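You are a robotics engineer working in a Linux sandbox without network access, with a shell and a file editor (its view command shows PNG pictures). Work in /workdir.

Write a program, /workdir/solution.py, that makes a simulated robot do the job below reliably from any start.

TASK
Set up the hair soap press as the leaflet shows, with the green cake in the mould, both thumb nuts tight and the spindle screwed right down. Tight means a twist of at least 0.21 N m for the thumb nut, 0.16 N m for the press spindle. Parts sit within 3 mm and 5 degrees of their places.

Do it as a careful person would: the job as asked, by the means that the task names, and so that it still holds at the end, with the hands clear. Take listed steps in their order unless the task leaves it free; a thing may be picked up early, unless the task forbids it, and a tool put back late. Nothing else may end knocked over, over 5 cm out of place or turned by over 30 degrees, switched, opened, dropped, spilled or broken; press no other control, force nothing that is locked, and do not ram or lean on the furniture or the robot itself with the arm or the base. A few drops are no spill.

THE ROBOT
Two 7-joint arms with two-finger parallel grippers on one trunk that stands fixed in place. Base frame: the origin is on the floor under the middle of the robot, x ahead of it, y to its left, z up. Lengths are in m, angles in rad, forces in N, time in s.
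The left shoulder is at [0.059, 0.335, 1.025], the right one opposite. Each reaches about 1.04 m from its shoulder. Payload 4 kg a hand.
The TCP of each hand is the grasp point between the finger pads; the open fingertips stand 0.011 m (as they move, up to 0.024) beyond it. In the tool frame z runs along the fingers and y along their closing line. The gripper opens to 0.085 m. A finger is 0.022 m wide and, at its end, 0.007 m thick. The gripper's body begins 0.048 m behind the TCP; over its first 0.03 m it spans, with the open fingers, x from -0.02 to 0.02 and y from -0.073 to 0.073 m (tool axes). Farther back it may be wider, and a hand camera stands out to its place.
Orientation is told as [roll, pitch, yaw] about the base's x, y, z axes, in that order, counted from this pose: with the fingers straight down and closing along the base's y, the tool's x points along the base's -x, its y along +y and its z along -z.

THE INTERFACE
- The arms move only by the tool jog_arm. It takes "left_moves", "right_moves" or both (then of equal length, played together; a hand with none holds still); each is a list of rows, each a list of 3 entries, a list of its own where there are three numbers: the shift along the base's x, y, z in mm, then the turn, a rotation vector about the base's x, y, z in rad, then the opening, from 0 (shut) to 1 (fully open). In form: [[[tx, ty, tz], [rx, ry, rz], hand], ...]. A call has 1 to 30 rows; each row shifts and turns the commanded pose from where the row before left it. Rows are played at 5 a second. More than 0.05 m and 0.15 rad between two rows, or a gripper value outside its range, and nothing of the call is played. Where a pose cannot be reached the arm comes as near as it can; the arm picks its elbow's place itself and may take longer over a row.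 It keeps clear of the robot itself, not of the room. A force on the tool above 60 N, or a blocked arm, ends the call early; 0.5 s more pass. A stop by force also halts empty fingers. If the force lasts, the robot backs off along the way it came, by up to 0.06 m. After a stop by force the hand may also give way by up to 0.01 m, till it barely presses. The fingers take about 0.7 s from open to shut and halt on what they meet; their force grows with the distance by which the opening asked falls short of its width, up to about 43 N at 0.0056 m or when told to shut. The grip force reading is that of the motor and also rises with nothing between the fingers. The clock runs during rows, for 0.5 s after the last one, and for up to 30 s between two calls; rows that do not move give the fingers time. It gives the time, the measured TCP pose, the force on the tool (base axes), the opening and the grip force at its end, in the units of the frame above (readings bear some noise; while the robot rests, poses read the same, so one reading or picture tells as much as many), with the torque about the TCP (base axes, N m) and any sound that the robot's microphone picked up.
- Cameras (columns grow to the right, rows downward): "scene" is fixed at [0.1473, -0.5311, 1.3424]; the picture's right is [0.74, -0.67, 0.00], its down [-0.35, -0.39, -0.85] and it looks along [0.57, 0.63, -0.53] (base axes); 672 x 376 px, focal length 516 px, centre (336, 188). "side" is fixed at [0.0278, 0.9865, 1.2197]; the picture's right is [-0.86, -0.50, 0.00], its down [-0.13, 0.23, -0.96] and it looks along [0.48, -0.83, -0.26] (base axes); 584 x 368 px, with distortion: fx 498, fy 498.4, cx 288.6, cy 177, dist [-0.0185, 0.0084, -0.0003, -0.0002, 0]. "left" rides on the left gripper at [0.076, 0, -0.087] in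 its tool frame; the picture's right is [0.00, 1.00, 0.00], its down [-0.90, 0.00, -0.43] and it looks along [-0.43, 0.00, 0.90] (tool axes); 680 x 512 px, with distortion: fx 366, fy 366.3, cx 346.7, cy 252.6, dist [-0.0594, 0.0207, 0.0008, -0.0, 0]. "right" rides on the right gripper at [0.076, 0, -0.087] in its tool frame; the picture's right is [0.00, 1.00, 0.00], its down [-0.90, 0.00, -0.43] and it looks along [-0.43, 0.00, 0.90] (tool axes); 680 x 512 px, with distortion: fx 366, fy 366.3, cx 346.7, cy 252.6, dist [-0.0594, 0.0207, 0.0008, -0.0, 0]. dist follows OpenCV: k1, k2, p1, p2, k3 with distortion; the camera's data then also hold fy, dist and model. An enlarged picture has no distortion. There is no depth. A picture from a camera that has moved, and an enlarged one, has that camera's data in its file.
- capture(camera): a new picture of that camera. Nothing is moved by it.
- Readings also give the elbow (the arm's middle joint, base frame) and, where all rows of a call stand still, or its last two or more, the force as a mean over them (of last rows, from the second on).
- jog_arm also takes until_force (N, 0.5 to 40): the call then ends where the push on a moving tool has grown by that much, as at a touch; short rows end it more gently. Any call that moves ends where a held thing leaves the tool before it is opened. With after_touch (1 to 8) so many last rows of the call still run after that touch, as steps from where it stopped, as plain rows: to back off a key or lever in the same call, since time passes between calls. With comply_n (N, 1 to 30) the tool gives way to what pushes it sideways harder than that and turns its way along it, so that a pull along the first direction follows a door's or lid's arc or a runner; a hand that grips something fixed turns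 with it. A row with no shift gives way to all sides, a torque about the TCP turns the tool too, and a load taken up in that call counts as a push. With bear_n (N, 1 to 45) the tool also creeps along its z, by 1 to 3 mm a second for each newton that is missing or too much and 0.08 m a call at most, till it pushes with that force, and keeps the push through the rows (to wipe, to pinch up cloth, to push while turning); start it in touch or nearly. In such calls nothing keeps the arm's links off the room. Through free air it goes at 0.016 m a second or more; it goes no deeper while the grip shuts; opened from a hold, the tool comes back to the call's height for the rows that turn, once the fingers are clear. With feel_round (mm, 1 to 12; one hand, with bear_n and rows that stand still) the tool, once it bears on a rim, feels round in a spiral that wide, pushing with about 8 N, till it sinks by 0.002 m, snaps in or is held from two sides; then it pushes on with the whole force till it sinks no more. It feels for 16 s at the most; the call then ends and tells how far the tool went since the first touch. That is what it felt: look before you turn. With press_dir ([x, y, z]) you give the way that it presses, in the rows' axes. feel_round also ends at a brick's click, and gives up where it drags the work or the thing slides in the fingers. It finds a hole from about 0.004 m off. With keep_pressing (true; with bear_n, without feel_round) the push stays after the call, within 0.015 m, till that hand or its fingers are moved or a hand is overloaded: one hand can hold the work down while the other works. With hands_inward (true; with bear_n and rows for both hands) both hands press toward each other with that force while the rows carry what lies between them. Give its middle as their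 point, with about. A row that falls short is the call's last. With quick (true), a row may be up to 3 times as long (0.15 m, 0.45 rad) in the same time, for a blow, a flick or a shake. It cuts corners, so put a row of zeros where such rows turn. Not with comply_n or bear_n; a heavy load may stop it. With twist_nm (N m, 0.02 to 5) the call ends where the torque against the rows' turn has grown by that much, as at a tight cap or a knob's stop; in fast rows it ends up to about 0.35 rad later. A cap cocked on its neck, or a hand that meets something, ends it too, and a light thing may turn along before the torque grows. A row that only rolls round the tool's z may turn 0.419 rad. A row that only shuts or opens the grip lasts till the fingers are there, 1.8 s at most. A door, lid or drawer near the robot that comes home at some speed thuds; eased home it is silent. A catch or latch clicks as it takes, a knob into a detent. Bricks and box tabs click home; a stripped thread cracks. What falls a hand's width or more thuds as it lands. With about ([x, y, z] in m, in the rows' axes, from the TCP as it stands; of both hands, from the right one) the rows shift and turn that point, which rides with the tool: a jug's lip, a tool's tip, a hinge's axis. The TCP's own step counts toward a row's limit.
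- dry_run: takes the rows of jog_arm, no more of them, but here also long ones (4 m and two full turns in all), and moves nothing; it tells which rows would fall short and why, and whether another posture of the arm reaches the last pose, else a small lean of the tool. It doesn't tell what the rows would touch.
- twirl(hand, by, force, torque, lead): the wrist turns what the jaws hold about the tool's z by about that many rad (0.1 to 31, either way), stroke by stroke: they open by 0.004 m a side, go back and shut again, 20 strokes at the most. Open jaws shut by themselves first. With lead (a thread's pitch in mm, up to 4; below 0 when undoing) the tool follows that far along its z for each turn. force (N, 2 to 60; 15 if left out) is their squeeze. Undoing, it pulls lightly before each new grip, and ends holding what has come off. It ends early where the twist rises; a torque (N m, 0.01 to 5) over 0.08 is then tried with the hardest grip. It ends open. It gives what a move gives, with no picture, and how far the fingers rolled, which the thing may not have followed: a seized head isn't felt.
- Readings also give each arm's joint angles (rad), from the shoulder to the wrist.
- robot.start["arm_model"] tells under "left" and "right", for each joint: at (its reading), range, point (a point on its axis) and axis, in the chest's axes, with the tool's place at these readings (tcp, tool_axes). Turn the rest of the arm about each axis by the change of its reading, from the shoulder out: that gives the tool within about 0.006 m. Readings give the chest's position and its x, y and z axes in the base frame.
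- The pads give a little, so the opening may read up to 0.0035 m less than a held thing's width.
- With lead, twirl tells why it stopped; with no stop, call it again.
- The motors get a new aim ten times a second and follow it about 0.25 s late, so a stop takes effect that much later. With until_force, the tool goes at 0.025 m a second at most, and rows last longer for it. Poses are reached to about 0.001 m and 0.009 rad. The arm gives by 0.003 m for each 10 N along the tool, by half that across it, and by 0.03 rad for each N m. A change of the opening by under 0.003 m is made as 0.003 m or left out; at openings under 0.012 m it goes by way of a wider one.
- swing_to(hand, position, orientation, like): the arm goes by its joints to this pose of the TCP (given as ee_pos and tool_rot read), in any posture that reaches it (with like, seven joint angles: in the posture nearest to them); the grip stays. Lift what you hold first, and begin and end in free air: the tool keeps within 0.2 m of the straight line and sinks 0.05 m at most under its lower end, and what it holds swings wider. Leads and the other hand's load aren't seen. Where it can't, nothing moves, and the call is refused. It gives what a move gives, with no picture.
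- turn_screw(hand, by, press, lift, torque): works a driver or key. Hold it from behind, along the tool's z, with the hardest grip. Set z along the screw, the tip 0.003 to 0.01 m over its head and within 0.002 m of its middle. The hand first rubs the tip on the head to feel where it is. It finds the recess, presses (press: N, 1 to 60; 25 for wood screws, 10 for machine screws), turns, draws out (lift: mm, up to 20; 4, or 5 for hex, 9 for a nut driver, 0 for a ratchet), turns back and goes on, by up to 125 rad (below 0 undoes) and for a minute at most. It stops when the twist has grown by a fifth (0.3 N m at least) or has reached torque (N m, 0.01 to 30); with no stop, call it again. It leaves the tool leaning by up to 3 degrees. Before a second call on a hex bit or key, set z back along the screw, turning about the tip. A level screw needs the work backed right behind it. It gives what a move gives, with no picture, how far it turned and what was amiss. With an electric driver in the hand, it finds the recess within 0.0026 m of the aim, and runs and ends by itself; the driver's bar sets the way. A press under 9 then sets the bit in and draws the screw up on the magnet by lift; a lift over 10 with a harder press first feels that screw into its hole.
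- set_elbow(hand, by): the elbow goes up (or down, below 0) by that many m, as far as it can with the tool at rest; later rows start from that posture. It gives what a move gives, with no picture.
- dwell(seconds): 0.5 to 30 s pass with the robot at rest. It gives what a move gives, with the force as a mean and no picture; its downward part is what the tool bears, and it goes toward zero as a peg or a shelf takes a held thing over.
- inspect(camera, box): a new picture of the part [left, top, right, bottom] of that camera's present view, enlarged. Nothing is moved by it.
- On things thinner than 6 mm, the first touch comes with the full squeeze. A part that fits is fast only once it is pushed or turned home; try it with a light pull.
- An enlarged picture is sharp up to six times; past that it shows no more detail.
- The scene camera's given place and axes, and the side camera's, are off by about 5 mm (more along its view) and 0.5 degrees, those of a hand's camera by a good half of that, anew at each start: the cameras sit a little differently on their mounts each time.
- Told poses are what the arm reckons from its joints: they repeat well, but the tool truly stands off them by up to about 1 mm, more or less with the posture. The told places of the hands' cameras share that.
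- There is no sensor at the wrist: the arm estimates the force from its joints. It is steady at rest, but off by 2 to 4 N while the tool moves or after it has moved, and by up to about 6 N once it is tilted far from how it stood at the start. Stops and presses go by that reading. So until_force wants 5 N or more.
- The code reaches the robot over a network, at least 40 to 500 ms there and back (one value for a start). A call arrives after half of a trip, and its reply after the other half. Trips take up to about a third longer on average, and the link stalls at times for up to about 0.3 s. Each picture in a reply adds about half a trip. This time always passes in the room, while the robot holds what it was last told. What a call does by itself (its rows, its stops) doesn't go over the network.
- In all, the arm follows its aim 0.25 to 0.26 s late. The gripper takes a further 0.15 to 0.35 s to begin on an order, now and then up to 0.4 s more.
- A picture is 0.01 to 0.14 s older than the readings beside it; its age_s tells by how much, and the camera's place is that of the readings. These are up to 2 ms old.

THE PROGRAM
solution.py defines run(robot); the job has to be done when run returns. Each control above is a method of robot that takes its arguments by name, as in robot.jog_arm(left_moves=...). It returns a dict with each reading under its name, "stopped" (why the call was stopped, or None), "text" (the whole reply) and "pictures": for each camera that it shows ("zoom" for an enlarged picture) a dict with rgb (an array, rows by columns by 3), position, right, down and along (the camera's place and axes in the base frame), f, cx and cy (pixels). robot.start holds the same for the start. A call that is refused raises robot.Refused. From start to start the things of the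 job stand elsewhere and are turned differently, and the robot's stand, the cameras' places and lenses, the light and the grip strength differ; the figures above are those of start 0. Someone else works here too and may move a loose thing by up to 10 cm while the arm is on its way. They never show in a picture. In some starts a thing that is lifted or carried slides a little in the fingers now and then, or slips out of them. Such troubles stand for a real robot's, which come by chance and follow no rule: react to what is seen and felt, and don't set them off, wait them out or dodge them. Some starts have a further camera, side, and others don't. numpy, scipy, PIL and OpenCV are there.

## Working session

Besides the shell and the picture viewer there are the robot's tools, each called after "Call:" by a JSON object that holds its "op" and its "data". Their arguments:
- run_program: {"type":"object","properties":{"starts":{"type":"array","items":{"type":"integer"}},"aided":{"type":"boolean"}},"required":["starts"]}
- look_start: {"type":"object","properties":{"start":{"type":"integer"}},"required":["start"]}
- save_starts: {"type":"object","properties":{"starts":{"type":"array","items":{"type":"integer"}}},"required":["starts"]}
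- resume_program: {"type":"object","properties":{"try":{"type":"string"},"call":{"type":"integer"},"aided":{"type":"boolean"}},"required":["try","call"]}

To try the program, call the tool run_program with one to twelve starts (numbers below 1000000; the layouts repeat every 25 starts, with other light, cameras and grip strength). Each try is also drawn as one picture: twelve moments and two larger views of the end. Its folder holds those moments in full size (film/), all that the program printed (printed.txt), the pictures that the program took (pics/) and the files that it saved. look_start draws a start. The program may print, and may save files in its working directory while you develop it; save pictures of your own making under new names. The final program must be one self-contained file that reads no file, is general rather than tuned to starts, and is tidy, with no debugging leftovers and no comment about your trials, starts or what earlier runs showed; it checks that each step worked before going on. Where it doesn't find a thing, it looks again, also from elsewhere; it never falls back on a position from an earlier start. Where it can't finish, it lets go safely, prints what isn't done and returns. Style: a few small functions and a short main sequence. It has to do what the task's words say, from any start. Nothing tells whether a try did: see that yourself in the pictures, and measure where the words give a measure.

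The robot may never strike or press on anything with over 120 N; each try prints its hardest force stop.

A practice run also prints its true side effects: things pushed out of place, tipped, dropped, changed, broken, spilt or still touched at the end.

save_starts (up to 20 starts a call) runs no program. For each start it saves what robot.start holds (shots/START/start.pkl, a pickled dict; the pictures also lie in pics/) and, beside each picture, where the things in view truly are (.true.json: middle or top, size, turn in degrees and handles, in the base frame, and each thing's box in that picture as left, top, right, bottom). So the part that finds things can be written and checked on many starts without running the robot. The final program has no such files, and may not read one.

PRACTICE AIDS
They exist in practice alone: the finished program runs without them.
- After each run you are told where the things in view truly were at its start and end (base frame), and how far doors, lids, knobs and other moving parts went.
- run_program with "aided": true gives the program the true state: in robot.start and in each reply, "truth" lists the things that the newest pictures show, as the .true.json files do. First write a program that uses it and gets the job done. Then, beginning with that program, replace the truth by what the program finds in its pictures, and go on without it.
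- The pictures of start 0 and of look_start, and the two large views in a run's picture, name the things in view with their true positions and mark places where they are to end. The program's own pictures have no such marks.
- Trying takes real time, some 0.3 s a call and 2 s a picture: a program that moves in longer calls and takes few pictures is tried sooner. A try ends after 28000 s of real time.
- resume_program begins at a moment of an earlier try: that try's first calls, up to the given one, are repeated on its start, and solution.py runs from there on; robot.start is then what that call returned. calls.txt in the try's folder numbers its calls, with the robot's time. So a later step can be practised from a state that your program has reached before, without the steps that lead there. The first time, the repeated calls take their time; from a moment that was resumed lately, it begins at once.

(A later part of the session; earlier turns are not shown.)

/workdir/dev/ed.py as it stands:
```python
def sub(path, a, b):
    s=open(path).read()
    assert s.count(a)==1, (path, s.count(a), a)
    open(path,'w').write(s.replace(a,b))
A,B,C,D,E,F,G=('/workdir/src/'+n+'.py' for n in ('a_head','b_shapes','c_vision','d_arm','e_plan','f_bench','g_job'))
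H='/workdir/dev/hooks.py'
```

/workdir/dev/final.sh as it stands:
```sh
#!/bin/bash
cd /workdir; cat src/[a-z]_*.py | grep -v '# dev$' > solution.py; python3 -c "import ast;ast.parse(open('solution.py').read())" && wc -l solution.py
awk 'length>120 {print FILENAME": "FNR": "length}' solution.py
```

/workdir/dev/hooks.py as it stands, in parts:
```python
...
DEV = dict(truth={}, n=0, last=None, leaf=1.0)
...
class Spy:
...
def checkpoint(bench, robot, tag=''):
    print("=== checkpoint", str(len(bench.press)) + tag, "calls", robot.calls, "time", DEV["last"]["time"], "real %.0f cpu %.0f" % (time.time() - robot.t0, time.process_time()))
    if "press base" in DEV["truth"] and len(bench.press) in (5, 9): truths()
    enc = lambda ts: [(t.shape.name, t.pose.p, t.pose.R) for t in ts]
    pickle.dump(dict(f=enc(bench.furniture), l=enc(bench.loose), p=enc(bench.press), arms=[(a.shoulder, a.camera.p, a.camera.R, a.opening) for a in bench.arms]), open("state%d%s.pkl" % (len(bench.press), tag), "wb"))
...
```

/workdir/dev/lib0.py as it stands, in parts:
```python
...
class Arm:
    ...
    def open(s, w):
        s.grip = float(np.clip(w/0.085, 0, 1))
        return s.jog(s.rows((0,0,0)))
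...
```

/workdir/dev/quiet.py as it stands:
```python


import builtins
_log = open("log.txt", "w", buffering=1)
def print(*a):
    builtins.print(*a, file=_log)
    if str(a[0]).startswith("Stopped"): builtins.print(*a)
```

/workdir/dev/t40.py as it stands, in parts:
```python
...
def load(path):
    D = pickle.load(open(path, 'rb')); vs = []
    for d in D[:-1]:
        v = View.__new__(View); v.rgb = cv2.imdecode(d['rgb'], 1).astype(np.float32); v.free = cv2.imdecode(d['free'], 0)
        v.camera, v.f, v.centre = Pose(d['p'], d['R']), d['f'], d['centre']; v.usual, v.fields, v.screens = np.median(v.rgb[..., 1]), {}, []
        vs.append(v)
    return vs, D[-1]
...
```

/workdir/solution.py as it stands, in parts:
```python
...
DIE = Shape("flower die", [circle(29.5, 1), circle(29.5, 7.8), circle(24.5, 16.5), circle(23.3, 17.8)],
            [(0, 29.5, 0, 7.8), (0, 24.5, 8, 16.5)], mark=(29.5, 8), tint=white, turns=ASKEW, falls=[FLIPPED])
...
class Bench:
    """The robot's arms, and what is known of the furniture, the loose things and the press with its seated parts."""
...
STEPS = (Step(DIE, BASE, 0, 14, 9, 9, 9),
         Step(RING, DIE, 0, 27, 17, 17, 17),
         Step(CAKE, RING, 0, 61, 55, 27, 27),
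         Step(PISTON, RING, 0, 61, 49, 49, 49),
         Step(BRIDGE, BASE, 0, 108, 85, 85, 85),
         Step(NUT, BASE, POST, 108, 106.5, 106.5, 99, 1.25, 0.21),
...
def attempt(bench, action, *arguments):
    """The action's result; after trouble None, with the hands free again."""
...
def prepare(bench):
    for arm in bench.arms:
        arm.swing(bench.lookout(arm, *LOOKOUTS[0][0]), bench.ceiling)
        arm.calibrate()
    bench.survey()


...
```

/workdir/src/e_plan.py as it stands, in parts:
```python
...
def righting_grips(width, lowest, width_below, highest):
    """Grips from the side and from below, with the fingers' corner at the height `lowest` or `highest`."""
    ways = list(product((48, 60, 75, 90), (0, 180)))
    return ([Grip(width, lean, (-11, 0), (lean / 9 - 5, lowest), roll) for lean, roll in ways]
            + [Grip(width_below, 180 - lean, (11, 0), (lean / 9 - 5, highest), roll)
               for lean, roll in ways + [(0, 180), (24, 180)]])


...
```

```bash
cd /workdir; cat > dev/e_steep2.py <<'EOF'
from ed import *
sub(E, '''ways + [(0, 180), (24, 180)]])''', '''ways + list(product((0, 12, 24, 36), [180]))])''')
EOF
cd dev; PYTHONPATH=. python3 e_steep2.py; cd ..; cat /tmp/o1.txt | tail -2; ls runs | tail -4; ls runs/058*/ | head -20; grep -n -v '^ *$' runs/058*/log.txt | cut -c1-170 | grep -E 'Trouble|plan|DOWN|width|flower die' | head -70; wc -l runs/058*/calls.txt
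```

```text
['/tmp/none.py', '3', '180'] 23 ok 20 time 189 worst 11
[(0, ['none']), (1, [90, 'ok']), (2, [26, 'ok']), (3, [43, 'ok']), (4, [26, 'ok']), (5, [90, 'ok']), (6, [43, 'ok']), (7, [43, 'ok']), (9, [26, 'ok']), (10, [43, 'ok']), (11, ['none']), (12, [51, 'ok']), (13, [43, 'ok']), (14, [26, 'ok']), (15, [51, 'ok']), (16, [26, 'ok']), (17, [43, 'ok']), (18, [51, 'ok']), (19, [43, 'ok']), (20, ['none']), (21, [26, 'ok']), (23, [90, 'ok']), (24, [26, 'ok'])]
056_start70
056_start71
057_start71
058_start71
calls.txt
film
film.png
k000_survey.pkl
k001_measure.pkl
k002_press.pkl
k004_again.pkl
k005_press.pkl
k007_survey.pkl
k008_measure.pkl
k009_press.pkl
k011_again.pkl
k012_load.pkl
k014_press.pkl
k016_survey.pkl
k017_measure.pkl
k018_press.pkl
k020_again.pkl
k021_load.pkl
k024_near.pkl
14:survey flower die 0.70 [663 264 775] tilt 29.3 err [-4.5  1.  11.6] tilt 180
15:measure flower die 0.96 [667 263 763] tilt 180.0 err [ 0.  -0.2 -0.4] tilt 180
17:plan flower die cost 5.62 left grip 6 lean 132 tilt 180 -> 64 [-44.31 -18.45 118.86] [ 54.49 -41.08  51.14] [0.64 0.26 0.78]
19:again 0.50 flower die 0.67 [667 263 763] tilt 180.0 err [-0.1 -0.1 -0.1] tilt 180 rel [ 0.1 -0.2  0. ] yaw -0.39
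20:width 0.0588 tool error [ 0.4  -0.64  0.3 ] grip 22.3
25:DOWN False [-0.6   0.83 -1.08] [-0.9  0.2 -0.4]
28:ON PRESS flower die 0.19 [711  80 778] tilt 0.0 err [  84.2 -174.    14.5] tilt 0 rel [ 0.   1.8 13.5] yaw -1.19
29:Trouble: the flower die is not on the press.
41:survey flower die 0.95 [627 253 764] tilt 0.0 err [ 0.5 -0.8  0.6] tilt 0
42:measure flower die 0.87 [627 253 764] tilt 0.0 err [ 0.2 -0.8  1. ] tilt 0
44:plan flower die cost 0.26 left grip 1 lean 12 tilt 0 -> 0 [ -2.06 -11.82  -1.66] [ -7.65  -9.24 -18.21] [0.71 0.08 0.76]
46:again 0.83 flower die 0.64 [628 253 764] tilt 0.0 err [ 0.7 -0.9  1. ] tilt 0 rel [ 0.   0.4 -0. ] yaw 0.37
47:width 0.0483 tool error [ 0.31 -0.33 -0.15] grip 21.2
50:load load 0.18 shift [ 6.94  1.03 11.26] tilt [ -0.8  -11.69  -0.17] width 0.0456  TRUE [-16.64  -0.2   74.13] tilt 0 vs 0.1
51:Trouble: the flower die is not well in the hand.
54:ON PRESS flower die 0.31 [714  83 779] tilt 20.2 err [ 62.5 -43.    4. ] tilt 26 rel [ 0.3  0.1 16.1] yaw -9.65
55:Trouble: the flower die is not on the press.
67:survey flower die 0.88 [652 126 776] tilt 25.7 err [ 1.2 -0.5  0.7] tilt 26
68:measure flower die 0.85 [651 125 775] tilt 26.3 err [-0.4 -0.8 -0.4] tilt 26
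70:plan flower die cost 0.75 left grip 3 lean 36 tilt 26 -> 0 [-12.72 -59.95  -2.01] [ -0.   -36.    21.46] [0.71 0.08 0.76]
73:again 1.00 flower die 0.72 [651 126 775] tilt 26.3 err [-0.1 -0.4 -0.4] tilt 26 rel [-0.2 -0.3 -0.1] yaw -1.12
76:width 0.0487 tool error [ 0.17  0.04 -0.71] grip 21.7
79:load load 0.60 shift [-0.94  0.    0.34] tilt [-0.04 -0.21 -0.03] width 0.0483  TRUE [-1.13 -0.45  0.03] tilt 0 vs 0.2
84:Trouble: the left arm was stopped on its way.
86:ON PRESS flower die 0.15 [710  76 772] tilt 25.1 err [-41.4 -32.4  -5.1] tilt 180 rel [-1.4  1.2 10.2] yaw 8.67
87:Trouble: the flower die is not on the press.
99:survey flower die 0.57 [748 105 785] tilt 19.3 err [-3.1 -2.8  8.2] tilt 180
100:measure flower die 1.04 [751 107 778] tilt 180.0 err [ 0.1 -0.7  0.5] tilt 180
101:Trouble: no grip reaches both the flower die and its place.
103:ON PRESS flower die 0.21 [709  79 778] tilt 17.8 err [-42.  -28.7   1.2] tilt 180 rel [ 0.3  1.1 14.5] yaw 18.22
104:Trouble: the flower die is not on the press.
116:survey flower die 1.00 [752 107 778] tilt 180.0 err [ 1.3 -0.8  1. ] tilt 180
117:measure flower die 0.96 [751 108 777] tilt 180.0 err [ 0.5  0.1 -0.2] tilt 180
118:Trouble: no grip reaches both the flower die and its place.
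120:ON PRESS flower die 0.16 [709  76 776] tilt 30.2 err [-41.6 -32.2  -0.6] tilt 180 rel [-1.1  1.1 13.4] yaw 5.15
121:Trouble: the flower die is not on the press.
133:survey flower die 0.83 [751 108 778] tilt 180.0 err [ 0.1 -0.4  1. ] tilt 180
134:measure flower die 1.03 [751 107 777] tilt 180.0 err [ 0.2 -0.6  0.2] tilt 180
135:Trouble: no grip reaches both the flower die and its place.
137:ON PRESS flower die 0.22 [709  80 777] tilt 21.5 err [-41.9 -28.1  -0.3] tilt 180 rel [ 0.1  1.  14.3] yaw 17.68
138:Trouble: the flower die is not on the press.
150:survey flower die 1.00 [752 108 778] tilt 180.0 err [ 1.2 -0.4  0.9] tilt 180
151:measure flower die 1.02 [751 108 777] tilt 180.0 err [0.3 0.1 0.3] tilt 180
152:Trouble: no grip reaches both the flower die and its place.
154:ON PRESS flower die 0.16 [709  76 777] tilt 30.1 err [-41.8 -32.3  -0.2] tilt 180 rel [-0.9  1.1 13.8] yaw 5.52
155:Trouble: the flower die is not on the press.
167:survey flower die 0.81 [752 108 776] tilt 180.0 err [ 0.8  0.  -0.5] tilt 180
168:measure flower die 1.03 [751 107 778] tilt 180.0 err [ 0.1 -0.6  0.7] tilt 180
169:Trouble: no grip reaches both the flower die and its place.
171:ON PRESS flower die 0.21 [709  80 779] tilt 19.3 err [-42.3 -28.    1.8] tilt 180 rel [ 1.1  1.6 16.1] yaw -10.12
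172:Trouble: the flower die is not on the press.
184:survey flower die 1.01 [752 108 778] tilt 180.0 err [ 1.1 -0.3  0.8] tilt 180
185:measure flower die 1.05 [751 108 778] tilt 180.0 err [ 0.3 -0.4  0.6] tilt 180
186:Trouble: no grip reaches both the flower die and its place.
188:ON PRESS flower die 0.15 [709  76 776] tilt 27.2 err [-42.4 -32.1  -1. ] tilt 180 rel [-1.2  1.6 13.5] yaw 2.88
189:Trouble: the flower die is not on the press.
201:survey flower die 0.58 [748 105 785] tilt 19.3 err [-2.9 -2.7  7.7] tilt 180
202:measure flower die 1.03 [751 107 777] tilt 180.0 err [ 0.1 -0.7  0.5] tilt 180
203:Trouble: no grip reaches both the flower die and its place.
205:ON PRESS flower die 0.23 [708  80 776] tilt 24.4 err [-42.5 -28.1  -0.8] tilt 180 rel [ 0.1  1.  13.9] yaw 0.74
206:Trouble: the flower die is not on the press.
218:survey flower die 1.01 [752 107 777] tilt 180.0 err [ 1.3 -0.5 -0.2] tilt 180
219:measure flower die 1.01 [752 108 777] tilt 180.0 err [ 0.5 -0.1  0.4] tilt 180
220:Trouble: no grip reaches both the flower die and its place.
222:ON PRESS flower die 0.15 [709  76 776] tilt 29.6 err [-41.8 -32.4  -1.3] tilt 180 rel [-1.1  1.1 13.2] yaw 7.05
223:Trouble: the flower die is not on the press.
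235:survey flower die 0.57 [747 107 785] tilt 17.9 err [-4.2 -1.2  7.9] tilt 180
236:measure flower die 1.03 [751 107 777] tilt 180.0 err [ 0.3 -0.7  0.2] tilt 180
237:Trouble: no grip reaches both the flower die and its place.
239:ON PRESS flower die 0.22 [709  80 779] tilt 21.4 err [-42.4 -27.6   1.7] tilt 180 rel [ 1.   1.2 15.9] yaw 3.25
431 runs/058_start71/calls.txt
```

```bash
cd /workdir; cut -c1-110 runs/058_start71/calls.txt | sed -n '1,4p;44,50p'; grep -n -i 'swing' runs/058_start71/calls.txt | cut -c1-100 | head -40; grep -n -i 'stop' runs/058_start71/calls.txt | cut -c1-200 | head
```

```text
1 1.0 s jog_arm
2 9.0 s swing_to
3 9.1 s inspect
4 9.4 s inspect
44 111.1 s inspect
45 113.6 s jog_arm
46 115.3 s jog_arm
47 117.2 s jog_arm
48 119.2 s jog_arm
49 123.2 s swing_to
50 123.4 s inspect
2:2 9.0 s swing_to
6:6 19.2 s swing_to
10:10 21.9 s swing_to
13:13 24.0 s swing_to
16:16 29.5 s swing_to
19:19 35.1 s swing_to
22:22 69.3 s swing_to
49:49 123.2 s swing_to
53:53 129.6 s swing_to
57:57 132.5 s swing_to
60:60 134.7 s swing_to
63:63 140.3 s swing_to
66:66 145.8 s swing_to
69:69 180.2 s swing_to
97:97 251.8 s swing_to
100:100 257.1 s swing_to
103:103 261.7 s swing_to
106:106 266.4 s swing_to
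109:109 301.0 s swing_to
137:137 360.4 s swing_to
140:140 366.1 s swing_to
143:143 371.7 s swing_to
146:146 377.2 s swing_to
149:149 411.5 s swing_to
179:179 469.9 s swing_to
182:182 475.1 s swing_to
185:185 479.7 s swing_to
188:188 484.2 s swing_to
191:191 518.8 s swing_to
201:201 541.9 s swing_to
204:204 547.5 s swing_to
207:207 553.1 s swing_to
210:210 558.7 s swing_to
213:213 592.9 s swing_to
223:223 613.6 s swing_to
226:226 618.9 s swing_to
229:229 623.5 s swing_to
232:232 628.1 s swing_to
235:235 662.7 s swing_to
245:245 685.9 s swing_to
```

```bash
cd /workdir; cat > dev/r17.py <<'EOF'

class Enough(Exception):
    pass
_carry, _count = carry, [0]
def carry(bench, step):
    _count[0] += 1
    if _count[0] > 6:
        raise Enough()
    return _carry(bench, step)

def run(robot):
    robot.start["arm_model"] = pickle.load(open(sorted(__import__("glob").glob("/workdir/shots/*/start.pkl"))[0], "rb"))["arm_model"]
    robot = Spy(robot)
    bench = Bench(robot); DEV["bench"] = bench
    bench.dropped = {DIE}
    prepare(bench)
    with suppress(Enough):
        attempt(bench, mount, STEPS[0])
    checkpoint(bench, robot)
EOF
cat dev/build.sh; dev/build.sh dev/hooks.py dev/quiet.py dev/r17.py 2>&1 | tail -2; tail -30 solution.py | head -8; sed -n '172,180p' runs/058_start71/calls.txt
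```

```text
#!/bin/bash
cd /workdir; cat src/[a-z]_*.py "$@" > solution.py; python3 -c "import ast;ast.parse(open('solution.py').read())" && wc -l solution.py
1393 solution.py
    for a, s in zip(bench.arms, st["arms"]): a.camera = Pose(s[1], s[2]); a.opening = s[3]
    return bench, robot
def keep(tag, views):
    pickle.dump([dict(rgb=cv2.imencode(".png", np.clip(v.rgb, 0, 255).round().astype(np.uint8))[1], free=cv2.imencode(".png", v.free)[1], p=v.camera.p, R=v.camera.R, f=v.f, centre=v.centre) for v in views] + [dict(DEV["truth"])], open("k%03d_%s.pkl" % (DEV["n"], tag), "wb")); DEV["n"] += 1


import builtins
_log = open("log.txt", "w", buffering=1)
172 455.7 s inspect
173 458.4 s jog_arm
174 458.5 s inspect
175 460.6 s jog_arm
176 462.1 s jog_arm
177 463.9 s jog_arm
178 465.9 s jog_arm
179 469.9 s swing_to
180 470.0 s inspect
```

Call:
{"op": "resume_program", "data": {"try": "058_start71", "call": 178, "aided": true}}

```text
start 71: the program ran to its end; ended at 988 s after 181 calls; force stops 0; side effects: none; picture: runs/059_start71/film.png
truly, at the start (base frame, m): press base middle [0.713, 0.08, 0.808], turned -90.0 degrees; flower die middle [0.677, 0.341, 0.761], turned -173.0 degrees; mould ring middle [0.718, 0.235, 0.776], turned -90.0 degrees; soap cake middle [0.594, 0.329, 0.765], turned -131.0 degrees; press piston middle [0.554, 0.245, 0.77], turned -53.0 degrees; press bridge middle [0.595, 0.09, 0.761], turned 73.0 degrees; thumb nut middle [0.518, -0.087, 0.761], turned -177.0 degrees; thumb nut middle [0.592, -0.134, 0.761], turned -13.0 degrees; press spindle middle [0.672, -0.193, 0.76], turned -131.0 degrees; shampoo bar middle [0.638, -0.24, 0.755], turned -94.0 degrees; green mailer left inner wall middle [0.658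, -0.351, 0.746], turned to 0.0 degrees (shut 90.0, open 0.0); parts stand middle [0.733, -0.1, 0.766], turned -90.0 degrees; green mailer left front ear middle [0.572, -0.43, 0.746], turned to -0.0 degrees (shut 90.0, open 0.0); green mailer left wall top middle [0.658, -0.385, 0.746], turned to 0.0 degrees (shut 90.0, open 0.0); hair oil carton middle [0.758, -0.235, 0.756], turned -94.0 degrees; green mailer left outer wall middle [0.658, -0.42, 0.746], turned to -0.0 degrees (shut 90.0, open 0.0)
truly, at the end (base frame, m): press base middle [0.713, 0.08, 0.808], turned -90.0 degrees; flower die middle [0.713, 0.08, 0.772], turned -30.0 degrees; mould ring middle [0.723, 0.233, 0.776], turned -92.0 degrees; soap cake middle [0.594, 0.329, 0.765], turned -131.0 degrees; press piston middle [0.554, 0.245, 0.77], turned -53.0 degrees; press bridge middle [0.595, 0.09, 0.761], turned 73.0 degrees; thumb nut middle [0.518, -0.087, 0.761], turned -177.0 degrees; thumb nut middle [0.592, -0.134, 0.761], turned -13.0 degrees; press spindle middle [0.672, -0.193, 0.76], turned -131.0 degrees; work board middle [0.778, 0.08, 0.749], turned -90.0 degrees; parts stand middle [0.733, -0.1, 0.766], turned -90.0 degrees; leaflet middle [0.942, 0.08, 0.887], turned -90.0 degrees; green mailer front wall middle [0.57, -0.55, 0.746], turned to 0.0 degrees (shut 90.0, open 0.0); green mailer left front ear middle [0.572, -0.43, 0.746], turned to -0.0 degrees (shut 90.0, open 0.0); green mailer middle [0.658, -0.55, 0.746], turned -90.0 degrees; green mailer left outer wall middle [0.658, -0.42, 0.746], turned to -0.0 degrees (shut 90.0, open 0.0)
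truly, parts that move: green mailer left inner wall turns from 90 (shut) to 0 (open) degrees: 0 at the start, 0 to 0 on the way, 0 at the end; green mailer left front ear turns from 90 (shut) to 0 (open) degrees: -0 at the start, -0 to -0 on the way, -0 at the end; green mailer left wall top turns from 90 (shut) to 0 (open) degrees: 0 at the start, 0 to 0 on the way, 0 at the end; green mailer left outer wall turns from 90 (shut) to 0 (open) degrees: -0 at the start, -0 to -0 on the way, -0 at the end; green mailer front wall turns from 90 (shut) to 0 (open) degrees: 0 at the start, 0 to 0 on the way, 0 at the end; green mailer right front ear turns from 90 (shut) to 0 (open) degrees: -0 at the start, -0 to -0 on the way, -0 at the end
```

```bash
cd /workdir; cut -c1-170 runs/059_start71/log.txt | grep -E 'Trouble|plan|DOWN|PUT|width|flower die' | head -50; wc -l solution.py; grep -c '# dev' solution.py
```

```text
survey flower die 0.57 [784  24 777] tilt 0.0 err [4.2 1.5 4.6] tilt 154
measure flower die 0.96 [779  22 773] tilt 152.9 err [-0.8 -0.5  0.6] tilt 154
plan flower die cost 4.80 right grip 14 lean 132 tilt 153 -> 90 [ 28.89 -11.83   7.46] [ 16.23 -42.73 125.55] [0.64 0.27 0.78]
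measure flower die 0.95 [780  21 773] tilt 153.3 err [ 0.4 -0.6  1.1] tilt 154
plan flower die cost 7.67 right grip 16 lean 120 tilt 153 -> 64 [54.46 -2.47 30.62] [  0.   -55.61 133.16] [0.64 0.27 0.78]
again 1.00 flower die 0.86 [781  21 773] tilt 153.3 err [ 0.6 -1.   1.1] tilt 154 rel [ 0.2  0.4 -0.1] yaw 0.28
width 0.0584 tool error [-0.07 -0.66  0.69] grip 21.6
DOWN True [  62.77 -102.34    3.39] [-1.1  1.5  2.6]
ON PRESS flower die 0.28 [713  83 774] tilt 13.0 err [-90.2  -3.4  11.4] tilt 180 rel [ 0.6  0.6 10.4] yaw 4.93
Trouble: the flower die is not on the press.
survey flower die 0.82 [805  85 763] tilt 180.0 err [ 1.7 -0.7  0.4] tilt 180
measure flower die 1.05 [803  85 764] tilt 180.0 err [ 0.3 -0.7  0.7] tilt 180
plan flower die cost 6.83 right grip 24 lean 144 tilt 180 -> 90 [ -0.62 -35.99 -30.59] [  6.84 -54.2  128.06] [0.64 0.27 0.78]
measure flower die 1.01 [804  85 763] tilt 180.0 err [ 1.4 -0.6 -0.1] tilt 180
plan flower die cost 5.72 right grip 24 lean 144 tilt 180 -> 90 [  6.76 -35.36 -18.7 ] [  6.84 -54.2  128.06] [0.64 0.27 0.78]
again 1.00 flower die 0.85 [804  85 763] tilt 180.0 err [ 1.4 -0.6 -0.1] tilt 180 rel [ 0.  0. -0.] yaw -0.00
width 0.0584 tool error [ 0.4  -0.21  0.  ] grip 21.7
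DOWN True [-0.28 -0.64  2.38] [-0.6  1.2  0.4]
ON PRESS flower die 0.30 [711  79 778] tilt 17.6 err [  33.7 -191.1   14.8] tilt 180 rel [-0.6  0.8 14.3] yaw 4.40
Trouble: the flower die is not on the press.
survey flower die 0.70 [672 268 775] tilt 27.1 err [-5.5 -2.4 12.2] tilt 180
measure flower die 0.95 [677 270 763] tilt 180.0 err [-0.4 -0.   0.2] tilt 180
plan flower die cost 5.18 left grip 13 lean 132 tilt 180 -> 64 [-44.39 -18.26 117.87] [ 54.49 -41.08  51.09] [0.64 0.27 0.78]
again 0.50 flower die 0.68 [677 270 763] tilt 180.0 err [-0.5  0.2  0.2] tilt 180 rel [-0.2 -0.   0. ] yaw -0.31
width 0.0588 tool error [-0.1  -0.31 -0.15] grip 21.4
DOWN False [-0.9  -1.45 -1.08] [-1.8  0.2  0.5]
ON PRESS flower die 0.18 [713  80 774] tilt 0.0 err [  83.9 -167.    11.3] tilt 0 rel [ 0.2  0.2 10.3] yaw 2.68
Trouble: the flower die is not on the press.
survey flower die 0.93 [629 247 765] tilt 0.0 err [-0.2  0.1  1.6] tilt 0
measure flower die 0.89 [629 247 763] tilt 0.0 err [ 0.  -0.4  0.3] tilt 0
plan flower die cost 0.26 left grip 1 lean 12 tilt 0 -> 0 [ -2.07 -11.82  -1.1 ] [ -7.68  -9.22 -18.38] [0.71 0.08 0.76]
again 1.00 flower die 0.67 [629 247 763] tilt 0.0 err [ 0.1 -0.2  0.3] tilt 0 rel [-0.2  0.  -0. ] yaw -1.30
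width 0.0487 tool error [-0.7   0.71  0.73] grip 21.7
load load 0.59 shift [-0.55  0.03  1.81] tilt [-0.  -0.2 -0. ] width 0.0483  TRUE [-0.38 -0.37  1.66] tilt 0 vs 0.2
PUT False [ 0.6  -0.51  0.43] [-2.2 -0.5  0.4]
ON PRESS flower die 0.75 [713  79 774] tilt 0.0 err [-0.1 -0.8  1.9] tilt 0 rel [-0.3 -0.   9. ] yaw -0.34
1393 solution.py
36
```

View /workdir/runs/059_start71/film.png

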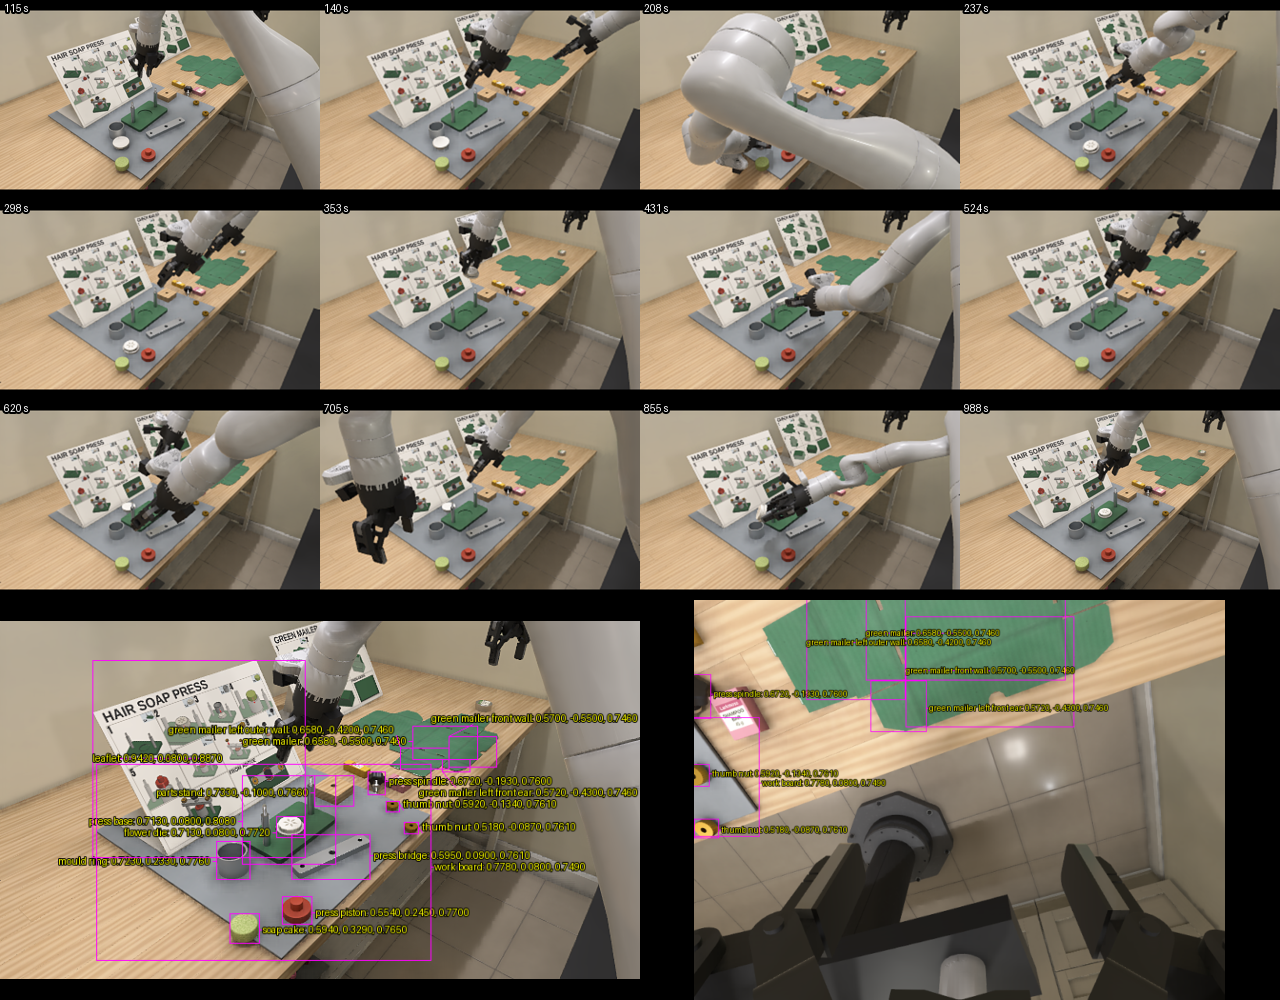

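```bash
cd /workdir
awk '/width 0.0584 tool error \[-0.07/{f=1} f{print; n++} n>9{exit}' runs/059_start71/log.txt | cut -c1-260; grep -n 'def watch' -A14 dev/hooks.py | cut -c1-220; grep -n 'class Spy' -A22 dev/hooks.py | cut -c1-200
```

```text
width 0.0584 tool error [-0.07 -0.66  0.69] grip 21.6
back [0. 0. 0.]
   !! leaflet gap 1
   [stop 43] stopped in row 21 (right hand): the held thing left the tool; the commanded pose is now the measured one
DOWN True [  62.77 -102.34    3.39] [-1.1  1.5  2.6]
base press base 0.67 [714  80 809] tilt 0.0 err [1.  0.  1.1] tilt 0 rel [-0.2 -0.2  0.4] yaw -0.12
ON PRESS flower die 0.28 [713  83 774] tilt 13.0 err [-90.2  -3.4  11.4] tilt 180 rel [ 0.6  0.6 10.4] yaw 4.93
Trouble: the flower die is not on the press.
survey press base 0.58 [714  80 808] tilt 0.0 err [ 0.8 -0.1  0.1] tilt 0
survey press bridge 0.86 [595  90 761] tilt 0.0 err [0.4 0.3 0.1] tilt 0
41:def watch(arm, poses):
42-    b = DEV.get("bench")
43-    if b and b.furniture:
44-        pts = np.vstack([hand_points(0.04), arm.load.points]) if arm.load else hand_points(0.04)
45-        g = min(b.furniture[2].gaps(p @ pts).min() for p in poses[::2])
46-        if g < 0.015: print("   !! leaflet gap %.0f" % (g / MM))
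47-def show(view, *things):
48-    im = np.clip(view.rgb * (0.6 + 0.4 * view.free[..., None]), 0, 255).astype(np.uint8)
49-    for t in things:
50-        for a in view.outline(t.shape, t.pose)[1]:
51-            cv2.circle(im, tuple(int(k) for k in np.clip(np.round(a * 16), -1e6, 1e6)), 18, (255, 0, 255), -1, cv2.LINE_AA, 4)
52-    cv2.imwrite("v%03d_%s.jpg" % (DEV["n"], things[0].shape.name.split()[-1]), im[..., ::-1]); DEV["n"] += 1
53-class Spy:
54-    def __init__(self, robot):
55-        self._r = robot; self.start = robot.start; self.Refused = robot.Refused; self.calls = 0; self._note(robot.start); self.t0 = time.time()
53:class Spy:
54-    def __init__(self, robot):
55-        self._r = robot; self.start = robot.start; self.Refused = robot.Refused; self.calls = 0; self._note(robot.start); self.t0 = time.time()
56-    def _note(self, r):
57-        if "left_force" in r: DEV["last"] = r
58-        new = {}
59-        for t in r.get("truth", []):
60-            if "centre" in t: new.setdefault(t["name"], []).append(t)
61-        DEV["truth"].update(new)
62-    def __getattr__(self, name):
63-        f = getattr(self._r, name)
64-        def call(**k):
65-            try:
66-                r = f(**k)
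67-            except self.Refused as e:
68-                print("   [REFUSED %s]" % name, str(e)[:300]); raise
69-            self.calls += 1; self._note(r)
70-            if r.get("stopped") and "as much as was asked" not in str(r["stopped"]): print("   [stop %d]" % self.calls, str(r["stopped"])[:250])
71-            for line in r["text"].split("\n"):
72-                if any(w in line.lower() for w in ("sound", "heard", "short", "click", "thud", "crack")) and name != "dry_run": print("   [%d %s]" % (self.calls, name), line[:250])
73-            for s in ("left", "right"):
74-                if name in ("jog_arm", "swing_to") and (s + "_moves" in k or k.get("hand") == s):
75-                    j = np.array(r[s + "_joint angles"]); lim = np.array([3.054, 2.199, 3.054, 2.53, 3.054, 2.042, 3.054])
```

```bash
cd /workdir; grep -H 'leaflet gap' runs/0[3-5]*/printed.txt runs/0[3-5]*/log.txt 2>/dev/null | awk -F: '{split($1,a,"/"); n=split($2,b," "); g=b[n]; if(!(a[2] in m) || g<m[a[2]]) m[a[2]]=g; c[a[2]]++} END{for(k in m) print k, "min", m[k], "count", c[k]}' | sort; ls -d runs/0[3-5]*/ | wc -l
```

```text
054_start45 min 4 count 3
059_start71 min 1 count 4
84
```

```bash
cd /workdir; dev/final.sh; cp solution.py dev/final_v4.py; diff dev/final_v3.py solution.py; grep -n -E '\b(note|log|show|keep|watch|checkpoint|Spy|DEV|load_log|open|pickle|truth)\b *[\(\[]' solution.py; python3 -m pyflakes solution.py 2>/dev/null; awk 'NF==0{n++; if(n==3) print "3 blank lines at", FNR} NF{n=0}' solution.py
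```

```text
1233 solution.py
678,680c678,681
<     return [grip for roll in (0, 180) for lean in (48, 60, 75, 90) for grip in (
<         Grip(width, lean, (-11, 0), (lean / 9 - 5, lowest), roll),
<         Grip(width_below, 180 - lean, (11, 0), (lean / 9 - 5, highest), roll))]
---
>     ways = list(product((48, 60, 75, 90), (0, 180)))
>     return ([Grip(width, lean, (-11, 0), (lean / 9 - 5, lowest), roll) for lean, roll in ways]
>             + [Grip(width_below, 180 - lean, (11, 0), (lean / 9 - 5, highest), roll)
>                for lean, roll in ways + list(product((0, 12, 24, 36), [180]))])
723c724
<     """The part as it could be set down on the freest spots of the board: upright, about to fall so, or lying."""
---
>     """The part as it could be set down on free spots on and by the board: from upright to upside down."""
725,726c726,727
<     for y in (0.03, -0.21):
<         places = bench.furniture[0].pose @ grid(np.arange(-0.21, -0.1, 0.02), np.arange(y, y + 0.19, 0.02), [0.009])
---
>     for y, span, z in ((0.03, 0.19, BOARD.height), (-0.21, 0.19, BOARD.height), (0.33, 0.05, 0)):
>         places = bench.furniture[0].pose @ grid(np.arange(-0.21, -0.1, 0.02), np.arange(y, y + span, 0.02), [z])
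729,731c730,733
<     tilts = np.array([90] if part.shape is SPINDLE else [0, 30, 55, 90]) * DEG
<     return [Thing(part.shape, part.shape.resting(spot, R))
<             for tilt in tilts[tilts < part.pose.tilt + 28 * DEG] for R in tipped(tilt, 4) for spot in spots]
---
>     tipping = np.arctan2(part.shape.breadth, part.shape.height / 2)
>     tilts = np.r_[tipping * np.array([] if part.shape is SPINDLE else [0, 0.45, 0.75, 0.88]), 90 * DEG, np.pi]
>     return [Thing(part.shape, part.shape.resting(spot, R)) for tilt in tilts[tilts < part.pose.tilt + 28 * DEG]
>             for spot in spots for R in tipped(tilt, 8 if tilt or part.shape is BRIDGE else 1)]
1142c1144
<     for repeats in range(10):
---
>     for repeats in range(14):
```

Call:
{"op": "run_program", "data": {"starts": [72,73,74,75,76,77,78,79,80,81,82,83], "aided": false}}

```text
start 72: the program ran to its end; ended at 1817 s after 764 calls; force stops 0; side effects: none; picture: runs/060_start72/film.png
truly, at the start (base frame, m): press base middle [0.717, 0.079, 0.808], turned -85.0 degrees; flower die middle [0.565, 0.243, 0.763], turned 21.0 degrees; mould ring middle [0.71, 0.234, 0.776], turned -85.0 degrees; soap cake middle [0.639, 0.338, 0.761], turned -56.0 degrees; press piston middle [0.768, 0.344, 0.768], turned -148.0 degrees; press bridge middle [0.593, 0.069, 0.761], turned -85.0 degrees; thumb nut middle [0.661, -0.047, 0.761], turned 86.0 degrees; thumb nut middle [0.612, -0.128, 0.761], turned -3.0 degrees; press spindle middle [0.83, -0.077, 0.775], turned 24.0 degrees; shampoo bar middle [0.638, -0.24, 0.755], turned -94.0 degrees; parts stand middle [0.752, -0.099, 0.766], turned -85.0 degrees; green mailer left inner wall middle [0.658, -0.351, 0.746], turned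 to 0.0 degrees (shut 90.0, open 0.0); hair oil carton middle [0.758, -0.235, 0.756], turned -94.0 degrees
truly, at the end (base frame, m): press base middle [0.718, 0.078, 0.808], turned -86.0 degrees; flower die middle [0.718, 0.078, 0.772], turned -14.0 degrees; mould ring middle [0.719, 0.078, 0.793], turned -112.0 degrees; soap cake middle [0.717, 0.079, 0.792], turned -89.0 degrees; press piston middle [0.719, 0.078, 0.819], turned -160.0 degrees; press bridge middle [0.719, 0.077, 0.846], turned -86.0 degrees; thumb nut middle [0.713, 0.148, 0.86], turned 21.0 degrees; thumb nut middle [0.724, 0.008, 0.86], turned -23.0 degrees; press spindle middle [0.719, 0.077, 0.862], turned -75.0 degrees; green mailer front wall middle [0.57, -0.55, 0.746], turned to 0.0 degrees (shut 90.0, open 0.0); green mailer left front ear middle [0.572, -0.43, 0.746], turned to -0.0 degrees (shut 90.0, open 0.0); green mailer middle [0.658, -0.55, 0.746], turned -90.0 degrees; green mailer left outer wall middle [0.658, -0.42, 0.746], turned to -0.0 degrees (shut 90.0, open 0.0); green mailer right front ear middle [0.572, -0.67, 0.746], turned to -0.0 degrees (shut 90.0, open 0.0); green mailer left wall top middle [0.658, -0.385, 0.746], turned to 0.0 degrees (shut 90.0, open 0.0); green mailer left inner wall middle [0.658, -0.351, 0.746], turned to 0.0 degrees (shut 90.0, open 0.0)
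truly, parts that move: green mailer left inner wall turns from 90 (shut) to 0 (open) degrees: 0 at the start, 0 to 0 on the way, 0 at the end; green mailer left front ear turns from 90 (shut) to 0 (open) degrees: -0 at the start, -0 to -0 on the way, -0 at the end; green mailer left wall top turns from 90 (shut) to 0 (open) degrees: 0 at the start, 0 to 0 on the way, 0 at the end; green mailer left outer wall turns from 90 (shut) to 0 (open) degrees: -0 at the start, -0 to -0 on the way, -0 at the end; green mailer front wall turns from 90 (shut) to 0 (open) degrees: 0 at the start, 0 to 0 on the way, 0 at the end; green mailer right outer wall turns from 90 (shut) to 0 (open) degrees: -0 at the start, -0 to -0 on the way, -0 at the end; green mailer right front ear turns from 90 (shut) to 0 (open) degrees: -0 at the start, -0 to -0 on the way, -0 at the end
Trouble: the left arm was stopped on its way.
Trouble: the left arm was stopped on its way.
Trouble: the press piston is not on the press.

start 73: the program ran to its end; ended at 2794 s after 1036 calls; force stops 0; side effects: none; picture: runs/060_start73/film.png
truly, at the start (base frame, m): press base middle [0.717, 0.084, 0.808], turned -91.0 degrees; flower die middle [0.599, 0.236, 0.763], turned -91.0 degrees; mould ring middle [0.724, 0.239, 0.776], turned -91.0 degrees; soap cake middle [0.597, 0.315, 0.765], turned -74.0 degrees; press piston middle [0.803, 0.261, 0.77], turned 69.0 degrees; press bridge middle [0.592, 0.086, 0.761], turned -91.0 degrees; thumb nut middle [0.581, -0.068, 0.761], turned -2.0 degrees; thumb nut middle [0.564, -0.173, 0.756], turned 74.0 degrees; press spindle middle [0.753, -0.206, 0.76], turned -127.0 degrees; shampoo bar middle [0.638, -0.24, 0.755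], turned -94.0 degrees; parts stand middle [0.734, -0.097, 0.766], turned -91.0 degrees; green mailer left inner wall middle [0.658, -0.351, 0.746], turned to 0.0 degrees (shut 90.0, open 0.0); hair oil carton middle [0.758, -0.24, 0.756], turned -88.0 degrees; green mailer left wall top middle [0.658, -0.385, 0.746], turned to 0.0 degrees (shut 90.0, open 0.0); green mailer left front ear middle [0.571, -0.43, 0.746], turned to -0.0 degrees (shut 90.0, open 0.0); green mailer left outer wall middle [0.658, -0.42, 0.746], turned to -0.0 degrees (shut 90.0, open 0.0)
truly, at the end (base frame, m): press base middle [0.718, 0.083, 0.808], turned -92.0 degrees; flower die middle [0.719, 0.082, 0.772], turned -122.0 degrees; mould ring middle [0.719, 0.081, 0.793], turned -121.0 degrees; soap cake middle [0.719, 0.083, 0.792], turned -102.0 degrees; press piston middle [0.719, 0.081, 0.819], turned 52.0 degrees; press bridge middle [0.718, 0.082, 0.846], turned -92.0 degrees; thumb nut middle [0.72, 0.152, 0.86], turned -3.0 degrees; thumb nut middle [0.716, 0.013, 0.86], turned 1.0 degrees; press spindle middle [0.718, 0.082, 0.862], turned 88.0 degrees; green mailer front wall middle [0.57, -0.55, 0.746], turned to 0.0 degrees (shut 90.0, open 0.0); green mailer left front ear middle [0.571, -0.43, 0.746], turned to -0.0 degrees (shut 90.0, open 0.0); green mailer middle [0.658, -0.55, 0.746], turned -90.0 degrees; green mailer left outer wall middle [0.658, -0.42, 0.746], turned to -0.0 degrees (shut 90.0, open 0.0); green mailer right front ear middle [0.571, -0.67, 0.746], turned to -0.0 degrees (shut 90.0, open 0.0); green mailer left wall top middle [0.658, -0.385, 0.746], turned to 0.0 degrees (shut 90.0, open 0.0); green mailer left inner wall middle [0.658, -0.351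, 0.746], turned to 0.0 degrees (shut 90.0, open 0.0)
truly, parts that move: green mailer left inner wall turns from 90 (shut) to 0 (open) degrees: 0 at the start, 0 to 0 on the way, 0 at the end; green mailer left wall top turns from 90 (shut) to 0 (open) degrees: 0 at the start, 0 to 0 on the way, 0 at the end; green mailer left front ear turns from 90 (shut) to 0 (open) degrees: -0 at the start, -0 to -0 on the way, -0 at the end; green mailer left outer wall turns from 90 (shut) to 0 (open) degrees: -0 at the start, -0 to -0 on the way, -0 at the end; green mailer front wall turns from 90 (shut) to 0 (open) degrees: 0 at the start, 0 to 0 on the way, 0 at the end; green mailer right front ear turns from 90 (shut) to 0 (open) degrees: -0 at the start, -0 to -0 on the way, -0 at the end; green mailer left back ear turns from 90 (shut) to 0 (open) degrees: 0 at the start, 0 to 0 on the way, 0 at the end

start 74: the program ran to its end; ended at 2108 s after 780 calls; force stops 0; side effects: none; picture: runs/060_start74/film.png
truly, at the start (base frame, m): press base middle [0.713, 0.03, 0.808], turned -90.0 degrees; flower die middle [0.531, 0.221, 0.763], turned 176.0 degrees; mould ring middle [0.669, 0.187, 0.776], turned -59.0 degrees; soap cake middle [0.612, 0.295, 0.761], turned -103.0 degrees; press piston middle [0.746, 0.271, 0.77], turned -158.0 degrees; press bridge middle [0.587, 0.063, 0.761], turned 82.0 degrees; thumb nut middle [0.648, -0.122, 0.761], turned 2.0 degrees; thumb nut middle [0.529, -0.147, 0.761], turned 23.0 degrees; press spindle middle [0.675, -0.219, 0.766], turned 94.0 degrees; shampoo bar middle [0.638, -0.29, 0.755], turned -94.0 degrees; parts stand middle [0.733, -0.15, 0.766], turned -90.0 degrees
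truly, at the end (base frame, m): press base middle [0.714, 0.03, 0.808], turned -90.0 degrees; flower die middle [0.714, 0.03, 0.772], turned 148.0 degrees; mould ring middle [0.714, 0.029, 0.793], turned -87.0 degrees; soap cake middle [0.713, 0.031, 0.792], turned -129.0 degrees; press piston middle [0.715, 0.03, 0.819], turned -172.0 degrees; press bridge middle [0.713, 0.03, 0.846], turned 89.0 degrees; thumb nut middle [0.714, 0.1, 0.86], turned 16.0 degrees; thumb nut middle [0.713, -0.04, 0.86], turned 3.0 degrees; press spindle middle [0.713, 0.03, 0.862], turned -160.0 degrees; green mailer left front ear middle [0.571, -0.48, 0.746], turned to -0.0 degrees (shut 90.0, open 0.0); green mailer front wall middle [0.57, -0.6, 0.746], turned to 0.0 degrees (shut 90.0, open 0.0); green mailer left outer wall middle [0.658, -0.47, 0.746], turned to -0.0 degrees (shut 90.0, open 0.0); green mailer left wall top middle [0.658, -0.435, 0.746], turned to 0.0 degrees (shut 90.0, open 0.0); green mailer left inner wall middle [0.658, -0.401, 0.746], turned to 0.0 degrees (shut 90.0, open 0.0); green mailer middle [0.658, -0.6, 0.746], turned -90.0 degrees; green mailer left back ear middle [0.745, -0.48, 0.746], turned to 0.0 degrees (shut 90.0, open 0.0)
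truly, parts that move: green mailer left inner wall turns from 90 (shut) to 0 (open) degrees: 0 at the start, 0 to 0 on the way, 0 at the end; green mailer left front ear turns from 90 (shut) to 0 (open) degrees: -0 at the start, -0 to -0 on the way, -0 at the end; green mailer left wall top turns from 90 (shut) to 0 (open) degrees: 0 at the start, 0 to 0 on the way, 0 at the end; green mailer left outer wall turns from 90 (shut) to 0 (open) degrees: -0 at the start, -0 to -0 on the way, -0 at the end; green mailer front wall turns from 90 (shut) to 0 (open) degrees: 0 at the start, 0 to 0 on the way, 0 at the end; green mailer left back ear turns from 90 (shut) to 0 (open) degrees: 0 at the start, 0 to 0 on the way, 0 at the end
Trouble: the left arm was stopped on its way.
Trouble: the thumb nut is not on the press.
Trouble: the thumb nut is not on the press.
Trouble: the thumb nut is not on the press.

start 75: the program ran to its end; ended at 1847 s after 702 calls; force stops 0; side effects: none; picture: runs/060_start75/film.png
truly, at the start (base frame, m): press base middle [0.714, -0.005, 0.808], turned -88.0 degrees; flower die middle [0.552, 0.172, 0.763], turned 88.0 degrees; mould ring middle [0.719, 0.179, 0.776], turned -90.0 degrees; soap cake middle [0.52, 0.066, 0.765], turned -153.0 degrees; press piston middle [0.729, 0.267, 0.77], turned -54.0 degrees; press bridge middle [0.588, 0.024, 0.761], turned -90.0 degrees; thumb nut middle [0.585, -0.125, 0.761], turned -5.0 degrees; thumb nut middle [0.591, -0.186, 0.761], turned 134.0 degrees; press spindle middle [0.717, -0.242, 0.766], turned -162.0 degrees; shampoo bar middle [0.638, -0.29, 0.755], turned -94.0 degrees; parts stand middle [0.732, -0.156, 0.766], turned -90.0 degrees; green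 mailer left inner wall middle [0.658, -0.401, 0.746], turned to 0.0 degrees (shut 90.0, open 0.0); hair oil carton middle [0.758, -0.285, 0.756], turned -94.0 degrees; green mailer left wall top middle [0.658, -0.435, 0.746], turned to 0.0 degrees (shut 90.0, open 0.0); green mailer left front ear middle [0.572, -0.48, 0.746], turned to -0.0 degrees (shut 90.0, open 0.0); green mailer left outer wall middle [0.658, -0.47, 0.746], turned to -0.0 degrees (shut 90.0, open 0.0)
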